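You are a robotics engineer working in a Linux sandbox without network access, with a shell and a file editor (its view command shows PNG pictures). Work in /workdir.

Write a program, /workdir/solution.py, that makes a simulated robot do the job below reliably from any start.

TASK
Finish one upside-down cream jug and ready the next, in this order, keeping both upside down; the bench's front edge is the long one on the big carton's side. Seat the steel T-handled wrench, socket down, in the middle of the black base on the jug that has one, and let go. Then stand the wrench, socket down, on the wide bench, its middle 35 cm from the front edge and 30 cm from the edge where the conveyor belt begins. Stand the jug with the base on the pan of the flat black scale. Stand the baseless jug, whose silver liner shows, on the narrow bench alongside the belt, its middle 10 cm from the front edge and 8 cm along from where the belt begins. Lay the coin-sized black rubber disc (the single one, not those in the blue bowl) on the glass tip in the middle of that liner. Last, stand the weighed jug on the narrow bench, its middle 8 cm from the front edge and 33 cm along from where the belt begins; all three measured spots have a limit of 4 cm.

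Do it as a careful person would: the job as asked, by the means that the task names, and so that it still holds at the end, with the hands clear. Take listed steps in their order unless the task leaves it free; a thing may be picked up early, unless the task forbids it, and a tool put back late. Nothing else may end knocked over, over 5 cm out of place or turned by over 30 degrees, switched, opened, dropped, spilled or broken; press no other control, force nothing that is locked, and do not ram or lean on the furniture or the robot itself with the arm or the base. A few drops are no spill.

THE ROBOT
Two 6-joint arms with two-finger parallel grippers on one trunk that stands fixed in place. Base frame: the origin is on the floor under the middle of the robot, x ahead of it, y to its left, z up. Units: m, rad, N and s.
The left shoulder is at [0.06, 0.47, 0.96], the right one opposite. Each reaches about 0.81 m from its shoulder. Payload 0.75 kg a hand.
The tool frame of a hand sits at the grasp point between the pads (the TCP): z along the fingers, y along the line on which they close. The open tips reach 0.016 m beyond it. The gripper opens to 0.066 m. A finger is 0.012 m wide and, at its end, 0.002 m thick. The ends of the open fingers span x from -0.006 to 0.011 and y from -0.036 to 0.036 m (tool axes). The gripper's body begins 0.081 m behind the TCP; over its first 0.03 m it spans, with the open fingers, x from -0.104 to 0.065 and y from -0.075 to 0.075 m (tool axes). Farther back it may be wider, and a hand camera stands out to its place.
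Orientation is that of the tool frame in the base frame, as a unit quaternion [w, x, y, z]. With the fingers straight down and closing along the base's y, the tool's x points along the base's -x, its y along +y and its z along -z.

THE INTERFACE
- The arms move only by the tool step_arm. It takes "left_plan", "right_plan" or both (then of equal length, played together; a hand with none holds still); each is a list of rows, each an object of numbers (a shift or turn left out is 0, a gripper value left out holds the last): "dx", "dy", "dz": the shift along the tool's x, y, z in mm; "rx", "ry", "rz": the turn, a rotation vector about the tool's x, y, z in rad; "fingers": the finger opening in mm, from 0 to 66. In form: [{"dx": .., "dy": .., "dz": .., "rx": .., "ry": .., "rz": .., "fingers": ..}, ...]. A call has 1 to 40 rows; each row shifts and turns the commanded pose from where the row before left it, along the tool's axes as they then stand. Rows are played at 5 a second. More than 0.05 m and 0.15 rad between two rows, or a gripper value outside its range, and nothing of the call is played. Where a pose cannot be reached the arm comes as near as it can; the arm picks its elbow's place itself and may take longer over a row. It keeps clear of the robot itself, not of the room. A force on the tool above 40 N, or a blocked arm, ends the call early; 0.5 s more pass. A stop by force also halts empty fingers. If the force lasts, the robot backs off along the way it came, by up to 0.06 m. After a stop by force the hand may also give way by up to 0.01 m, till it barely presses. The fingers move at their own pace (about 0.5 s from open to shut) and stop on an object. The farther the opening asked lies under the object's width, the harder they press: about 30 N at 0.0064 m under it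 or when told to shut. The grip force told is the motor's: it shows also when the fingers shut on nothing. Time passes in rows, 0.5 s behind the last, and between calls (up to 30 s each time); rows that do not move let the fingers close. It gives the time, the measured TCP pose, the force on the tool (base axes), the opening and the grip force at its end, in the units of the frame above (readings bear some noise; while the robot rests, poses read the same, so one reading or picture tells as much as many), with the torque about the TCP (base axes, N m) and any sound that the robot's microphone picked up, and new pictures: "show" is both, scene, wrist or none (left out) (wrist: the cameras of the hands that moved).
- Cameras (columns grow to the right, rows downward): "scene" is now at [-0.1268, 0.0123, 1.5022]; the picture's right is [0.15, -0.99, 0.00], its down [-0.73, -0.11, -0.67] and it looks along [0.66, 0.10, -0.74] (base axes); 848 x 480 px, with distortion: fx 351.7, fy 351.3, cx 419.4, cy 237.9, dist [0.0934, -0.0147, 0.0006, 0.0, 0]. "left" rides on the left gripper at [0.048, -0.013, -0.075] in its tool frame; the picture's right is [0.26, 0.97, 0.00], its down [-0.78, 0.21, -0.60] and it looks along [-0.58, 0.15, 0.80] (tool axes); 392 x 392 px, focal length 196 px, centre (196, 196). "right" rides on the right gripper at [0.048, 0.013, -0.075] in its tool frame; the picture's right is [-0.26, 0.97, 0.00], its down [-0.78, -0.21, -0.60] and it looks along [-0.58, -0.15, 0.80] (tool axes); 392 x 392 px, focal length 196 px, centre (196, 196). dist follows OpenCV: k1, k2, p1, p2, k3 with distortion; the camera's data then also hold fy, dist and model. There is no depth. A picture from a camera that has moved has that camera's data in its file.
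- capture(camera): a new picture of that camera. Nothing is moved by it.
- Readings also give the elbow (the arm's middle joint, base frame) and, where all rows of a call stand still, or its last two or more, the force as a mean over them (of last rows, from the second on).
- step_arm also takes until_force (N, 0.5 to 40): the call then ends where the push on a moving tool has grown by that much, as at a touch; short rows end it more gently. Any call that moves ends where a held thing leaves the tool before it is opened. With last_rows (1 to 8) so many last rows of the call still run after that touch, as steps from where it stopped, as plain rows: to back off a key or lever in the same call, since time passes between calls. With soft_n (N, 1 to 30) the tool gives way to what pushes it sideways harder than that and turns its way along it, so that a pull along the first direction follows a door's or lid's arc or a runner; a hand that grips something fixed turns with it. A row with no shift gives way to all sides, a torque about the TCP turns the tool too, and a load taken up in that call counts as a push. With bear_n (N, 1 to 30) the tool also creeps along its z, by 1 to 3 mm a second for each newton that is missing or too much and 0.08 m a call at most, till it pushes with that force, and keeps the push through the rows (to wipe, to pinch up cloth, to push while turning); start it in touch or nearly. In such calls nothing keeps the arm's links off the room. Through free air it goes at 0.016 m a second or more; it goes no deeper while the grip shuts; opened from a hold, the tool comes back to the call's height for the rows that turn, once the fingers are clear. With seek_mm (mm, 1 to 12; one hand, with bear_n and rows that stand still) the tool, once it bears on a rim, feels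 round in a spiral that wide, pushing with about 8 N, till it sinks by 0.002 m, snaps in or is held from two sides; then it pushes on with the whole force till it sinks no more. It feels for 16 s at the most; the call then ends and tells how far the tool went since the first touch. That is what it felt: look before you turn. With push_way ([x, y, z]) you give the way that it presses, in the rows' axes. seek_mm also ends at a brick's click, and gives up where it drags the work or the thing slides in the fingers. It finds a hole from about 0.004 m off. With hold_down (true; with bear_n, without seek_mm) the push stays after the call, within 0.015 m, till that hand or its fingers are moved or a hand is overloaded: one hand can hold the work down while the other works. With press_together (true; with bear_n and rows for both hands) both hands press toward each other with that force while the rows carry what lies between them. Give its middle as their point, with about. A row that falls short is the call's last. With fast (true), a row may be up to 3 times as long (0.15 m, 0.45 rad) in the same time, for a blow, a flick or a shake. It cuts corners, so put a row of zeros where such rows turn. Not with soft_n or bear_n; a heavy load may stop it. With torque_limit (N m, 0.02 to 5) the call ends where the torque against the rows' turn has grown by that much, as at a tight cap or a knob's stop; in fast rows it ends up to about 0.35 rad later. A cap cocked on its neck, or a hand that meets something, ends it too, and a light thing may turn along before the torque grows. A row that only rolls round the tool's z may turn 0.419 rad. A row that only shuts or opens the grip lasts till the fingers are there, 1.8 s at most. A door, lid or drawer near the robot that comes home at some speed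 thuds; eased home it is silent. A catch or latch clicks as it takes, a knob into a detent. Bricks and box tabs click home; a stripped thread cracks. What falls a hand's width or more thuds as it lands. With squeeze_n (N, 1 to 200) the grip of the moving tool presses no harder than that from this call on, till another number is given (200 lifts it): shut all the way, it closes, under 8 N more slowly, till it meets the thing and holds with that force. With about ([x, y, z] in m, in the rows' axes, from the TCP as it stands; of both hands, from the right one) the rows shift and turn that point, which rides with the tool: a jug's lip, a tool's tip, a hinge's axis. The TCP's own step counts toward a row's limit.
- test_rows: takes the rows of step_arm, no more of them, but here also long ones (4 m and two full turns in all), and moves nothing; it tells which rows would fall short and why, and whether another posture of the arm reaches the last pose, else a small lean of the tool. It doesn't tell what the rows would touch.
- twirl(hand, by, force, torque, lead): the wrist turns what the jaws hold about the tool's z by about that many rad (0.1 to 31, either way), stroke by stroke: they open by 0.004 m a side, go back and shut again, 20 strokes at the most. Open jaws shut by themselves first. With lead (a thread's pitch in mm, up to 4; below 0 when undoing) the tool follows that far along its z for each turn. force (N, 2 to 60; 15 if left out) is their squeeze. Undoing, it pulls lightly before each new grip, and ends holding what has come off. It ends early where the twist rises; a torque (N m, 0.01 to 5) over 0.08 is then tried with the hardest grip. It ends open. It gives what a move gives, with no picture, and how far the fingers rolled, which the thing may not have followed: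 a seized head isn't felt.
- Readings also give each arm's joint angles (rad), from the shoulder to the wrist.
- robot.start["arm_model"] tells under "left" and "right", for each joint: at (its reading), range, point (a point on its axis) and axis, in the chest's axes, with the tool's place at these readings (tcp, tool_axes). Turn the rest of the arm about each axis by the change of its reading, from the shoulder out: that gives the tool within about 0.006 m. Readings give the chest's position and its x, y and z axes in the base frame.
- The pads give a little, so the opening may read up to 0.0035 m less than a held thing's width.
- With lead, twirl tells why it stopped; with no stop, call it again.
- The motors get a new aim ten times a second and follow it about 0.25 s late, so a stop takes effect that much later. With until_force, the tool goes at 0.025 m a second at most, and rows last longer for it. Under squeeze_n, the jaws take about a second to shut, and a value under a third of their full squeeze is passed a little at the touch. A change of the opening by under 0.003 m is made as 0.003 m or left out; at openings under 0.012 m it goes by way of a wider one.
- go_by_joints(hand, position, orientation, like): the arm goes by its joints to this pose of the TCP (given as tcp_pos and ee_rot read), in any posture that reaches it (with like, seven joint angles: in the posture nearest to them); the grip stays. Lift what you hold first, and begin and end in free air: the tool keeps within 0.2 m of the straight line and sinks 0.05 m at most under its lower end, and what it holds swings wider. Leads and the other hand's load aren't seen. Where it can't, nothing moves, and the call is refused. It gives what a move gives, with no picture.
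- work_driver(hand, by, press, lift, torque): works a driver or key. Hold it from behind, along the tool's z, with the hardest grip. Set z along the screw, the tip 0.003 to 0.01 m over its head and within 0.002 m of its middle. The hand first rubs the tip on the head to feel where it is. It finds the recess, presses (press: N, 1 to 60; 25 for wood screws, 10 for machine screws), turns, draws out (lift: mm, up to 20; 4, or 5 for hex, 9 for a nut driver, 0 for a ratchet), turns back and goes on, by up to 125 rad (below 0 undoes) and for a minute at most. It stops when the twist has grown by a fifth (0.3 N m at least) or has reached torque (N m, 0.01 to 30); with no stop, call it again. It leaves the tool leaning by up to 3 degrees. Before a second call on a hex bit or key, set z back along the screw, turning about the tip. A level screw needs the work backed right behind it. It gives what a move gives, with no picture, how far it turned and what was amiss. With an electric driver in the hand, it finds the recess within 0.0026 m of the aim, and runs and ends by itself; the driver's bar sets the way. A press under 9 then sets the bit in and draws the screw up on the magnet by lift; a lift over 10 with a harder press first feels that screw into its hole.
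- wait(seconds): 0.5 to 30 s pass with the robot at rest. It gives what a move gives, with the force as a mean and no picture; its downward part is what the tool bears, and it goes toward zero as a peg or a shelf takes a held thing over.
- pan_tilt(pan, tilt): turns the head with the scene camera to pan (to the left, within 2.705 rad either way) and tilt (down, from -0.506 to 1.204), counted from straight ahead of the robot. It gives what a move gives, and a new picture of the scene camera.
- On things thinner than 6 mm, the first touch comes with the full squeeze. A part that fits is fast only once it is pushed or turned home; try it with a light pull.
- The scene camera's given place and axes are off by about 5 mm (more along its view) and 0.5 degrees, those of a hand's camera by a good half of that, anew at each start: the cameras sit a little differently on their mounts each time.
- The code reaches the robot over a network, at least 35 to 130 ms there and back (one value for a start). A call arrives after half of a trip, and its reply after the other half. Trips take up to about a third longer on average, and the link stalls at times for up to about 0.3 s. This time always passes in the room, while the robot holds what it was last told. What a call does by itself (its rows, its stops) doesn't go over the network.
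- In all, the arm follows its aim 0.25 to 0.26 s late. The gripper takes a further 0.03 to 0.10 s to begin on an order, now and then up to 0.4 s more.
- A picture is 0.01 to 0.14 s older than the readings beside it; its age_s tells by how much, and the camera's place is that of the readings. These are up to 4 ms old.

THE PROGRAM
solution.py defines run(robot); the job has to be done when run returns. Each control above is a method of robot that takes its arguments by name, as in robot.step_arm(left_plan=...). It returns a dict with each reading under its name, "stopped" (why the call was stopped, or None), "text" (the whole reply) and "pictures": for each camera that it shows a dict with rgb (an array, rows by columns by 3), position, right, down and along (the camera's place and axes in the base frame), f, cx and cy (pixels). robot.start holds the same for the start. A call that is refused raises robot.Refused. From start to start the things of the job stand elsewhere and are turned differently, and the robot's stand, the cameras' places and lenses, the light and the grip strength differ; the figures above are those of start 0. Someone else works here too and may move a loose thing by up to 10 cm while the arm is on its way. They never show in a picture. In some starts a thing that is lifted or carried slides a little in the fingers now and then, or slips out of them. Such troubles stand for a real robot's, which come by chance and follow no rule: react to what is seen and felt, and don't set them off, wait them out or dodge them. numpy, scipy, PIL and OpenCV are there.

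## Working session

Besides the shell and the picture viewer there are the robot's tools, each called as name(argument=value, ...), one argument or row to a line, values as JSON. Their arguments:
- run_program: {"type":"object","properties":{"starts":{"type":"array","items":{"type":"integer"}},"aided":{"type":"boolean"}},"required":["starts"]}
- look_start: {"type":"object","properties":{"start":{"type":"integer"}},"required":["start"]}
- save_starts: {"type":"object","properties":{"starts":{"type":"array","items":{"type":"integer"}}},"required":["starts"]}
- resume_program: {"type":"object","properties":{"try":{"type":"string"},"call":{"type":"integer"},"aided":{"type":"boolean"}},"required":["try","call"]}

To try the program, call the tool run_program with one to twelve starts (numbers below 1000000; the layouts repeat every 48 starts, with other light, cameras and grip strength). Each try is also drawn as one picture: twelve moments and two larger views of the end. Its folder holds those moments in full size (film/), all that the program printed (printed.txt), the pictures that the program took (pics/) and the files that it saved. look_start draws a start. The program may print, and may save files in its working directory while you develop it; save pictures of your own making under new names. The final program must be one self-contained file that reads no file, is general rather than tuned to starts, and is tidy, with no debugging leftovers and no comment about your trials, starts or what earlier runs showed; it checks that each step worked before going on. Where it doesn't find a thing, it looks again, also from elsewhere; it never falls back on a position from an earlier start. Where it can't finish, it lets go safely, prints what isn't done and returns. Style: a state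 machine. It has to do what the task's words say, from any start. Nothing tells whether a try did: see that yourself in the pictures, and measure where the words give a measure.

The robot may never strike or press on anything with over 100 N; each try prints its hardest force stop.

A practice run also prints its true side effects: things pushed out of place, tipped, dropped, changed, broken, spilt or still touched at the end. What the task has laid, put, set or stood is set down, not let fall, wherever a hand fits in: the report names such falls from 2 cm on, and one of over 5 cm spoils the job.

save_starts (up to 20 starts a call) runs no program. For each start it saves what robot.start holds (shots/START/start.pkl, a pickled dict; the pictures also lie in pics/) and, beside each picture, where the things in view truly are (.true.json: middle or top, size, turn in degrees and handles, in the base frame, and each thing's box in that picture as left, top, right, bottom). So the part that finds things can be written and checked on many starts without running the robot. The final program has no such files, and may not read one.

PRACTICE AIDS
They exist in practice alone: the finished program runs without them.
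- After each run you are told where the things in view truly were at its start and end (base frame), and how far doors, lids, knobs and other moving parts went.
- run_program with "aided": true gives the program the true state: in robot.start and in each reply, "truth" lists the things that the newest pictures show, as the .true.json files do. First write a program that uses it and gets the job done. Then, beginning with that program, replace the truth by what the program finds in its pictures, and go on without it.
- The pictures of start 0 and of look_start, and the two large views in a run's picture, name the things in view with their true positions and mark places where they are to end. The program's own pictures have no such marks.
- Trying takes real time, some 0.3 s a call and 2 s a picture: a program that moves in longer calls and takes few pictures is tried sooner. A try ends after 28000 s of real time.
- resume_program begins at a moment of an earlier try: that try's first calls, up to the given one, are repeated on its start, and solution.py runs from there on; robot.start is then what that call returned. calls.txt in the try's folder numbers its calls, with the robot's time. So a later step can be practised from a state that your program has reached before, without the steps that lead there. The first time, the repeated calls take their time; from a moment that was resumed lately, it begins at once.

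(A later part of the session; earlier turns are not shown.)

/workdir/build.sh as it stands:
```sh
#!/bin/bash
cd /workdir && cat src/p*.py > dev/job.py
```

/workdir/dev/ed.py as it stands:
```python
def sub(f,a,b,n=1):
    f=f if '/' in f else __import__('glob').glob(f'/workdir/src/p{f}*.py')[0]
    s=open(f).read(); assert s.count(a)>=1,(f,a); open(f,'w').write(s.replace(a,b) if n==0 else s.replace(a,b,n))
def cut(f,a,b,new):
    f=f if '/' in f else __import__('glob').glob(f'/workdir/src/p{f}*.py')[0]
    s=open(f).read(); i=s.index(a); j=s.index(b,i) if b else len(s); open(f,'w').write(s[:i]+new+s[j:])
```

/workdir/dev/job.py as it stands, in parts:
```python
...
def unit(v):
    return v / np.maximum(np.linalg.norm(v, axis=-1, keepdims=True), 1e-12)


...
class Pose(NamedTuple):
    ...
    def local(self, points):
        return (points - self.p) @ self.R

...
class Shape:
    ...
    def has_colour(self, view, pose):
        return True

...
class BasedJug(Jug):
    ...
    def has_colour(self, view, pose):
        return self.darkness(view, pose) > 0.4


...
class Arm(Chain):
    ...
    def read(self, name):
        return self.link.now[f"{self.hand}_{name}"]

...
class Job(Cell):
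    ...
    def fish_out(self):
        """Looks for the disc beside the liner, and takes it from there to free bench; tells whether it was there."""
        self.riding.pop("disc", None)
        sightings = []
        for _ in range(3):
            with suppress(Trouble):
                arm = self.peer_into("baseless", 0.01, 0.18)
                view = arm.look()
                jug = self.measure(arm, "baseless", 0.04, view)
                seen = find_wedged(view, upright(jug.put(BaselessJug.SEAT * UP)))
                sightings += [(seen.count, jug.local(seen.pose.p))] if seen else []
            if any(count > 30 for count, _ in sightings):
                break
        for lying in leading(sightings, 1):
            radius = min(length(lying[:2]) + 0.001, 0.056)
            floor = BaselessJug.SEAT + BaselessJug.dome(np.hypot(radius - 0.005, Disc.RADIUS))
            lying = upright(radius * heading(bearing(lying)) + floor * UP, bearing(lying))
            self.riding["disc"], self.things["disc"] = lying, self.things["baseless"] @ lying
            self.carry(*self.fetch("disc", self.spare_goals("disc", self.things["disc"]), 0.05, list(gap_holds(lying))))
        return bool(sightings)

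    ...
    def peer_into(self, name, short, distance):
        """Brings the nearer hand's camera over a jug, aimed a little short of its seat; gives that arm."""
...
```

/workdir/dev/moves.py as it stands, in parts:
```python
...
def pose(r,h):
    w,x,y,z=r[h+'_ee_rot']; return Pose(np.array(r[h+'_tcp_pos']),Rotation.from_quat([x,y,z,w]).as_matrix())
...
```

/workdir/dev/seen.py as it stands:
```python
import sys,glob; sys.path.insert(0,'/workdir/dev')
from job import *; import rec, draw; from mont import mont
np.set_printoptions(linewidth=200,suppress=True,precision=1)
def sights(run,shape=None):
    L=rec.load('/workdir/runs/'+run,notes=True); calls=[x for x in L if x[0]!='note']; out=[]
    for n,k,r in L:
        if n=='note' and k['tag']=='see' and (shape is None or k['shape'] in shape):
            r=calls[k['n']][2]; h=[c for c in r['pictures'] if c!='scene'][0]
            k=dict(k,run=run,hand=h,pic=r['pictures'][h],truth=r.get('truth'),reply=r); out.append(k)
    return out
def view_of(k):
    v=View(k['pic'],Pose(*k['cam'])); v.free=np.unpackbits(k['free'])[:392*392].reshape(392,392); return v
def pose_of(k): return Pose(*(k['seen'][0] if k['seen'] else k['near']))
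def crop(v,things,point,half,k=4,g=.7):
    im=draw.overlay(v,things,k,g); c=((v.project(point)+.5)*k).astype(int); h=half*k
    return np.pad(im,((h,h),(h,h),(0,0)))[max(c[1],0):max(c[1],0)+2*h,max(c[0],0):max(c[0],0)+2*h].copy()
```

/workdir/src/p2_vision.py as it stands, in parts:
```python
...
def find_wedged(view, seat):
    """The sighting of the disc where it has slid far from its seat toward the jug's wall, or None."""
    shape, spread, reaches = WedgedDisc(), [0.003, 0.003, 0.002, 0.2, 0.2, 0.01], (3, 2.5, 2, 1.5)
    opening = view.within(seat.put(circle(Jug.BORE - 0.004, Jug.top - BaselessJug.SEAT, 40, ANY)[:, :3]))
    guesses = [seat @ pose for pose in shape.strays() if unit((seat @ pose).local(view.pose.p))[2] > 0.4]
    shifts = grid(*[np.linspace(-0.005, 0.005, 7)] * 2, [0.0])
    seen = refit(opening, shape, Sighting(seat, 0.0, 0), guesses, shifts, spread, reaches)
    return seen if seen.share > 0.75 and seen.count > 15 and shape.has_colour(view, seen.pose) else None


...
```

```bash
cd /workdir; grep -n "class Disc" -A135 src/p1*.py | cut -c1-140
```

```text
311:class Disc(Shape):
312-    top = 0.002
313-    symmetry = 0.0
314-    least_share, least_count = 0.7, 12
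315-    swings, slide = np.linspace(-0.6, 0.6, 11), 0.004
316-    leanings = [0.45]          # beside its seat
317-    RADIUS, EDGE, KNOB, HEIGHT = 0.0145, 0.0012, 0.0059, 0.0073
318-
319-    def __init__(self, squash=np.eye(3), near_rim=ANY):
320-        self.squash, self.near_rim = squash, near_rim
321-
322-    def in_seat(self):
323-        """On the liner, its darker mirror image borders on the near rim."""
324-        return Disc(self.squash, np.negative(DARK))
325-
326-    def strays(self):
327-        """Flat on the dome."""
328-        steps = np.arange(-3, 4) * 0.015
329-        places = [np.r_[xy, BaselessJug.dome(length(xy))] for xy in grid(steps, steps) if length(xy) < 0.05]
330-        normals = unit((places + BaselessJug.LINER * UP) / BaselessJug.LINER ** 2)
331-        return [Pose(p, turn(np.cross(UP, n))) for p, n in zip(places, normals)]
332-
333-    def rested(self, pose, eye):
334-        slides = np.outer(np.linspace(-0.007, 0.007, 57), unit(pose.p - eye))
335-        rim = pose.put(self.skin()) + slides[:, None]
336-        gaps = rim[..., 2] - BaselessJug.dome(length(rim[..., :2]))
337-        return pose.shifted(slides[np.abs(gaps.min(1) - self.EDGE).argmin()])
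338-
339-    def gripped(self, width, across):
340-        """The rim looks less squashed than the fingers read, for their pads give too."""
341-        return Disc(np.eye(3) - max(0.74 - 0.71 * width / (2 * self.RADIUS), 0) * np.outer(across, across))
342-
343-    def round_outline(self, eye):
344-        rim = circle(self.RADIUS - self.flare(eye), 0.0, self.dense(32, eye), DARK)
345-        facing, close = rim[:, 6:9] @ unit(eye * [1, 1, 0]), length(eye) < 0.21
346-        rim[facing < 0, 2] = self.EDGE
347-        rim[(facing < -0.3) & close, 9:] = ANY
348-        rim[(facing > 0.4) & close, 9:] = self.near_rim
349-        knob = circle(self.KNOB, self.HEIGHT, 24, np.negative(DARK))
350-        behind = eye + (knob[:, :3] - eye) * (eye[2] - self.EDGE) / max(eye[2] - self.HEIGHT, 1e-3)
351-        near, free = knob[:, 6:9] @ eye > 0, length(behind[:, :2]) > self.RADIUS
352-        knob[~near, 9:] = DARK
353-        rows = np.vstack([rim, knob[(near | free) & close]])
354-        rows[:, :3], rows[:, 3:6] = rows[:, :3] @ self.squash, rows[:, 3:6] @ self.squash
355-        return rows
356-
357-    def gap(self, points):
358-        return cylinder_gap(points @ np.linalg.inv(self.squash), self.KNOB + 0.0008, 0.0, self.HEIGHT)
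359-
360-    def room(self, points):
361-        return np.ones(points.shape[:-1])
362-
363-    def skin(self):
364-        return circle(self.RADIUS, 0.0, 16, ANY)[:, :3]
365-
366-    def shows_hole(self, view, pose):
367-        """Lying on its knob, it has a hole in the middle that is far darker than all round it."""
368-        middles = grid(*[np.linspace(-0.003, 0.003, 7)] * 2, [0.0])
369-        own, around = (view.sample(view.image, view.project(pose.put(points))).mean(-1)
370-                       for points in (middles, middles[:, None] + circle(0.0055, 0.0, 12, ANY)[:, :3]))
371-        return bool((around.min(1) - own).max() > 0.75)
372-
373-    def has_colour(self, view, pose):
374-        """Black and not green, with brighter things all round it."""
375-        own = view.colour(pose.put(np.vstack([circle(r, self.top, 16, ANY)[:, :3] for r in (0.005, 0.01)])))
376-        around = view.colours(pose.put(np.vstack([circle(r, 0.0, 24, ANY)[:, :3] for r in (0.021, 0.03)])))
377-        return len(around) > 15 and np.mean(around[:, 1] > own[1] + 0.3) > 0.75 and own[1] - own[0] < 0.25
378-
379-
380-class FlippedDisc(Disc):
381-    """Lying on its knob, over its own shadow."""
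382-
383-    HOLE = 0.0031
384-
385-    def round_outline(self, eye):
386-        rim = circle(self.RADIUS - self.flare(eye), 0.0, self.dense(32, eye), DARK)
387-        facing = rim[:, 6:9] @ unit(eye * [1, 1, 0])
388-        rim[facing > -0.3, 9:] = ANY
389-        rim[facing > 0.4, 9:] = np.negative(DARK)
390-        return np.vstack([rim, circle(self.HOLE, 0.0, 12, DARK)])
391-
392-    def gap(self, points):
393-        return np.ones(points.shape[:-1])
394-
395-
396-class WedgedDisc(Disc):
397-    """Low on the liner's dome or between that and the wall, either way up."""
398-
399-    NEAREST = 0.038            # to the jug's axis
400-    POSES = [(0.04, -0.008, 0.5), (0.051, -0.013, 0.65), (0.058, -0.015, 0.0), (0.06, -0.012, -0.5),
401-             (0.062, -0.008, -0.95)]    # from the axis, over the dome's top, and the slope outward
402-
403-    def round_outline(self, eye):
404-        rim = circle(self.RADIUS - self.flare(eye), 0.0, 40, DARK)
405-        rim[rim[:, 6] < -0.7, 9:] = ANY    # there it borders on its mirror image
406-        return rim
407-
408-    def strays(self):
409-        return [upright(np.zeros(3), yaw) @ Pose(np.array([radius, 0.0, height]), turn(slope * LEFT))
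410-                for yaw in np.linspace(-np.pi, np.pi, 40, endpoint=False) for radius, height, slope in self.POSES]
411-
412-
413-class Stack(Shape):
414-    """The tall pile of spare bases, which the hands must keep off."""
415-
416-    top = 0.19
417-    symmetry = 0.0
418-    RADIUS = 0.072
419-
420-    def round_outline(self, eye):
421-        rim = circle(self.RADIUS, self.top, 40, DARK)
422-        return np.vstack([flanks(np.linspace(0.01, 0.18, 20), np.full(20, self.RADIUS), eye, DARK),
423-                          rim[rim[:, 6:9] @ eye < self.RADIUS], circle(self.RADIUS, 0.0, 40, DARK)])
424-
425-    def gap(self, points):
426-        return cylinder_gap(points, self.RADIUS, 0.0, self.top)
427-
428-
429-class Scale(Shape):
430-    """Its display lies toward -y."""
431-
432-    top = 0.018
433-    middle = np.array([0.0, 0.018, 0.0])
434-    HALF = np.array([0.085, 0.11])
435-    DISPLAY = np.array([0.016, -0.087, 0.019, 0.0135])
436-
437-    def turning_outline(self, eye):
438-        return np.vstack([rectangle(self.top * UP, *self.HALF, 0.015, 20, ON_GREEN),
439-                          rectangle(np.r_[self.DISPLAY[:2], self.top], *self.DISPLAY[2:], 0.003, 4, BRIGHT)])
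440-
441-    def room(self, points):
442-        return np.max(np.abs(points) - [*self.HALF, self.top], -1)
443-
444-
445-class Bench(Shape):
446-    """The origin is where the front edge meets the line at which the belt begins; x points inward."""
```

```bash
cd /workdir; ./py /tmp/wd2.py > /tmp/before.txt 2>&1; cp -r src src_bak_2002
PYTHONPATH=dev python3 - <<'E'
from ed import *
sub('6','arm = self.peer_into("baseless", 0.01, 0.18)','arm = self.peer_into("baseless", 0.022, 0.185)')
sub('2','unit((seat @ pose).local(view.pose.p))[2] > 0.4]','unit((seat @ pose).local(view.pose.p))[2] > 0.5]')
sub('2','seen.count > 15 and shape.has_colour(view, seen.pose)','seen.count > 15 and shape.has_colour(opening, seen.pose)')
E
./build.sh; ./py /tmp/wd2.py > /tmp/after.txt 2>&1; cat /tmp/before.txt; echo; cat /tmp/after.txt
```

```text
059 93 -- gap 0.71/24 False [  8. -62.  -8.] 66.0 err [37. -8. 13.]
059 91 -- gap 0.89/16 False [-31. -46. -15.] 4.0 err [2. 4. 5.]
059 68 OK gap 0.85/22 True [-28. -47. -12.] 18.0 err [2. 4. 8.]
059 66 OK gap 0.81/22 True [-36. -42. -12.] 12.0 err [-6.  9.  7.]
059 32 OK gap 0.95/18 True [-29. -47. -15.] 3.0 err [4. 1. 3.]
059 30 -- gap 0.72/13 False [-33. -44. -15.] 1.0 err [-2.  5.  5.]
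059 26 -- gap 1.00/18 False [-33. -45. -15.] 1.0 err [-2.  4.  4.]
047 7 OK gap 0.95/38 True [ -7. -48. -13.] 31.0 err [-4.  2.  2.]
047 30 OK gap 0.86/19 True [ -6. -49. -13.] 35.0 err [-1.  1.  3.]
047 53 OK gap 0.90/36 True [ -8. -49. -14.] 32.0 err [-5.  2.  1.]
047 76 OK gap 0.97/39 True [ -6. -51. -13.] 31.0 err [-1. -1.  3.]
047 91 OK gap 0.93/37 True [ -3. -51. -14.] 35.0 err [2. 1. 4.]
047 95 OK gap 0.85/17 True [ -5. -49. -13.] 35.0 err [-3.  1.  2.]
047 135 OK gap 0.90/36 True [ -3. -50. -13.] 33.0 err [-4.  1.  2.]
047 149 OK gap 0.93/37 True [ -2. -51. -13.] 33.0 err [ 0. -1.  3.]
047 153 OK gap 0.93/37 True [  0. -48. -13.] 35.0 err [1. 1. 2.]
047 176 OK gap 0.88/21 True [  1. -50. -13.] 34.0 err [ 1. -1.  2.]
048 3 -- NO  0.74/25 True [-62.  -2.  -8.] 69.0 err [ -51.   74. -176.]
048 7 OK gap 0.82/33 True [ -5. -56. -14.] 28.0 err [-5.  3.  5.]
048 30 -- gap 0.89/17 False [ -2. -55. -12.] 30.0 err [-1.  3.  7.]
048 53 OK gap 1.00/40 True [ -5. -57. -16.] 6.0 err [-6.  3.  2.]
048 76 OK gap 0.88/29 True [ -1. -58. -15.] 6.0 err [-1.  0.  3.]
048 99 OK gap 1.00/16 True [ -1. -58. -15.] 2.0 err [-1.  1.  4.]
048 122 OK gap 0.93/37 True [ -5. -56. -15.] 5.0 err [-6.  3.  3.]
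048 187 OK gap 0.94/31 True [ -1. -58. -15.] 6.0 err [-1.  0.  4.]
048 230 OK gap 0.94/17 True [ -1. -58. -15.] 2.0 err [-0.  0.  4.]
048 264 OK gap 0.97/39 True [ -5. -56. -15.] 5.0 err [-6.  3.  3.]
042 258 OK gap 0.90/28 True [-34. -40. -12.] 31.0 err [-1. -7. -3.]
042 262 OK gap 0.97/28 True [-30. -39. -13.] 26.0 err [ 5. -6.  0.]
042 285 OK gap 0.95/21 True [-36. -40. -14.] 7.0 err [-0. -7. -2.]
042 308 OK gap 0.97/39 True [-27. -40. -13.] 35.0 err [ 9. -6.  1.]
042 331 OK gap 0.91/21 True [-35. -41. -14.] 2.0 err [ 0. -8. -2.]
042 354 OK gap 0.92/22 True [-34. -40. -13.] 18.0 err [-0. -4. -3.]
042 377 OK gap 0.97/39 True [-29. -39. -13.] 36.0 err [ 9. -5.  1.]
042 400 OK gap 0.90/19 True [-34. -40. -15.] 3.0 err [ 1. -7. -2.]
042 423 OK gap 0.96/22 True [-35. -40. -13.] 18.0 err [-0. -5. -2.]
042 446 OK gap 0.97/39 True [-27. -40. -13.] 37.0 err [ 9. -5.  0.]
042 469 OK gap 0.86/18 True [-35. -39. -15.] 1.0 err [-0. -6. -2.]
042 492 OK gap 1.00/22 True [-37. -40. -15.] 3.0 err [-2. -4. -5.]
054 247 -- gap 0.56/19 False [-44.  36. -13.] 38.0 err [ 16.  47. -15.]
054 251 -- gap 0.53/18 True [-52.  26. -13.] 43.0 err [ 11.  38. -11.]
054 307 -- gap 0.76/13 True [-56. -31. -12.] 36.0 err [  5. -19. -15.]
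054 330 -- gap 0.55/12 True [-49. -24. -15.] 9.0 err [ 15. -11. -14.]
054 353 -- gap 0.47/16 False [18. 38. -7.] 30.0 err None

059 93 OK gap 0.86/18 True [-36. -40. -13.] 37.0 err [-7. 13.  7.]
059 91 -- gap 0.89/16 False [-31. -46. -15.] 4.0 err [2. 4. 5.]
059 68 OK gap 0.85/22 True [-28. -47. -12.] 18.0 err [2. 4. 8.]
059 66 OK gap 0.81/22 True [-36. -42. -12.] 12.0 err [-6.  9.  7.]
059 32 OK gap 0.95/18 True [-29. -47. -15.] 3.0 err [4. 1. 3.]
059 30 -- gap 0.72/13 False [-33. -44. -15.] 1.0 err [-2.  5.  5.]
059 26 -- gap 1.00/18 False [-33. -45. -15.] 1.0 err [-2.  4.  4.]
047 7 OK gap 0.95/38 True [ -7. -48. -13.] 31.0 err [-4.  2.  2.]
047 30 OK gap 0.86/19 True [ -6. -49. -13.] 35.0 err [-1.  1.  3.]
047 53 OK gap 0.90/36 True [ -8. -49. -14.] 32.0 err [-5.  2.  1.]
047 76 OK gap 0.97/39 True [ -6. -51. -13.] 31.0 err [-1. -1.  3.]
047 91 OK gap 0.93/37 True [ -3. -51. -14.] 35.0 err [2. 1. 4.]
047 95 OK gap 0.85/17 True [ -5. -49. -13.] 35.0 err [-3.  1.  2.]
047 135 OK gap 0.90/36 True [ -3. -50. -13.] 33.0 err [-4.  1.  2.]
047 149 OK gap 0.93/37 True [ -2. -51. -13.] 33.0 err [ 0. -1.  3.]
047 153 OK gap 0.93/37 True [  0. -48. -13.] 35.0 err [1. 1. 2.]
047 176 OK gap 0.88/21 True [  1. -50. -13.] 34.0 err [ 1. -1.  2.]
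048 3 -- NO  0.74/25 True [-62.  -2.  -8.] 69.0 err [ -51.   74. -176.]
048 7 OK gap 0.82/33 True [ -5. -56. -14.] 28.0 err [-5.  3.  5.]
048 30 -- gap 0.89/17 False [ -2. -55. -12.] 30.0 err [-1.  3.  7.]
048 53 OK gap 1.00/40 True [ -5. -57. -16.] 6.0 err [-6.  3.  2.]
048 76 OK gap 0.88/29 True [ -1. -58. -15.] 6.0 err [-1.  0.  3.]
048 99 OK gap 1.00/16 True [ -1. -58. -15.] 2.0 err [-1.  1.  4.]
048 122 OK gap 0.93/37 True [ -5. -56. -15.] 5.0 err [-6.  3.  3.]
048 187 OK gap 0.94/31 True [ -1. -58. -15.] 6.0 err [-1.  0.  4.]
048 230 OK gap 0.94/17 True [ -1. -58. -15.] 2.0 err [-0.  0.  4.]
048 264 OK gap 0.97/39 True [ -5. -56. -15.] 5.0 err [-6.  3.  3.]
042 258 OK gap 0.90/28 True [-34. -40. -12.] 31.0 err [-1. -7. -3.]
042 262 OK gap 0.97/28 True [-30. -39. -13.] 26.0 err [ 5. -6.  0.]
042 285 OK gap 0.95/21 True [-36. -40. -14.] 7.0 err [-0. -7. -2.]
042 308 OK gap 0.97/39 True [-27. -40. -13.] 35.0 err [ 9. -6.  1.]
042 331 OK gap 0.91/21 True [-35. -41. -14.] 2.0 err [ 0. -8. -2.]
042 354 OK gap 0.92/22 True [-34. -40. -13.] 18.0 err [-0. -4. -3.]
042 377 OK gap 0.97/39 True [-29. -39. -13.] 36.0 err [ 9. -5.  1.]
042 400 OK gap 0.87/20 True [-34. -39. -12.] 20.0 err [ 1. -7.  1.]
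042 423 OK gap 0.96/22 True [-35. -40. -13.] 18.0 err [-0. -5. -2.]
042 446 OK gap 0.97/39 True [-27. -40. -13.] 37.0 err [ 9. -5.  0.]
042 469 OK gap 0.86/18 True [-35. -39. -15.] 1.0 err [-0. -6. -2.]
042 492 OK gap 1.00/22 True [-37. -40. -15.] 3.0 err [-2. -4. -5.]
054 247 -- gap 0.47/16 False [-47.  33. -13.] 40.0 err [ 14.  44. -15.]
054 251 -- gap 0.53/18 True [-52.  26. -13.] 43.0 err [ 11.  38. -11.]
054 307 -- gap 0.76/13 True [-56. -31. -12.] 36.0 err [  5. -19. -15.]
054 330 -- gap 0.55/12 True [-49. -24. -15.] 9.0 err [ 15. -11. -14.]
054 353 -- gap 0.50/17 False [-48.  32. -13.] 43.0 err None
```

```bash
cd /workdir; awk 'length>120' dev/job.py; ./py - <<'E'
import ast,re,collections
src=open('dev/job.py').read(); t=ast.parse(src)
names=set()
for n in ast.walk(t):
    if isinstance(n,(ast.FunctionDef,ast.ClassDef)): names.add(n.name)
    if isinstance(n,ast.Name) and isinstance(n.ctx,ast.Store): names.add(n.id)
    if isinstance(n,ast.Attribute) and isinstance(n.ctx,ast.Store): names.add(n.attr)
    if isinstance(n,ast.alias): names.add((n.asname or n.name))
c=collections.Counter(re.findall(r'\w+',src))
print([n for n in names if c[n]<2])
E
grep -n "open(\|pickle\|truth" dev/job.py; cp dev/job.py solution.py; cp dev/job.py solution_run060.py; md5sum solution.py
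```

```text
['__matmul__']
26859514178ef76e6c787e99fee1963a  solution.py
```

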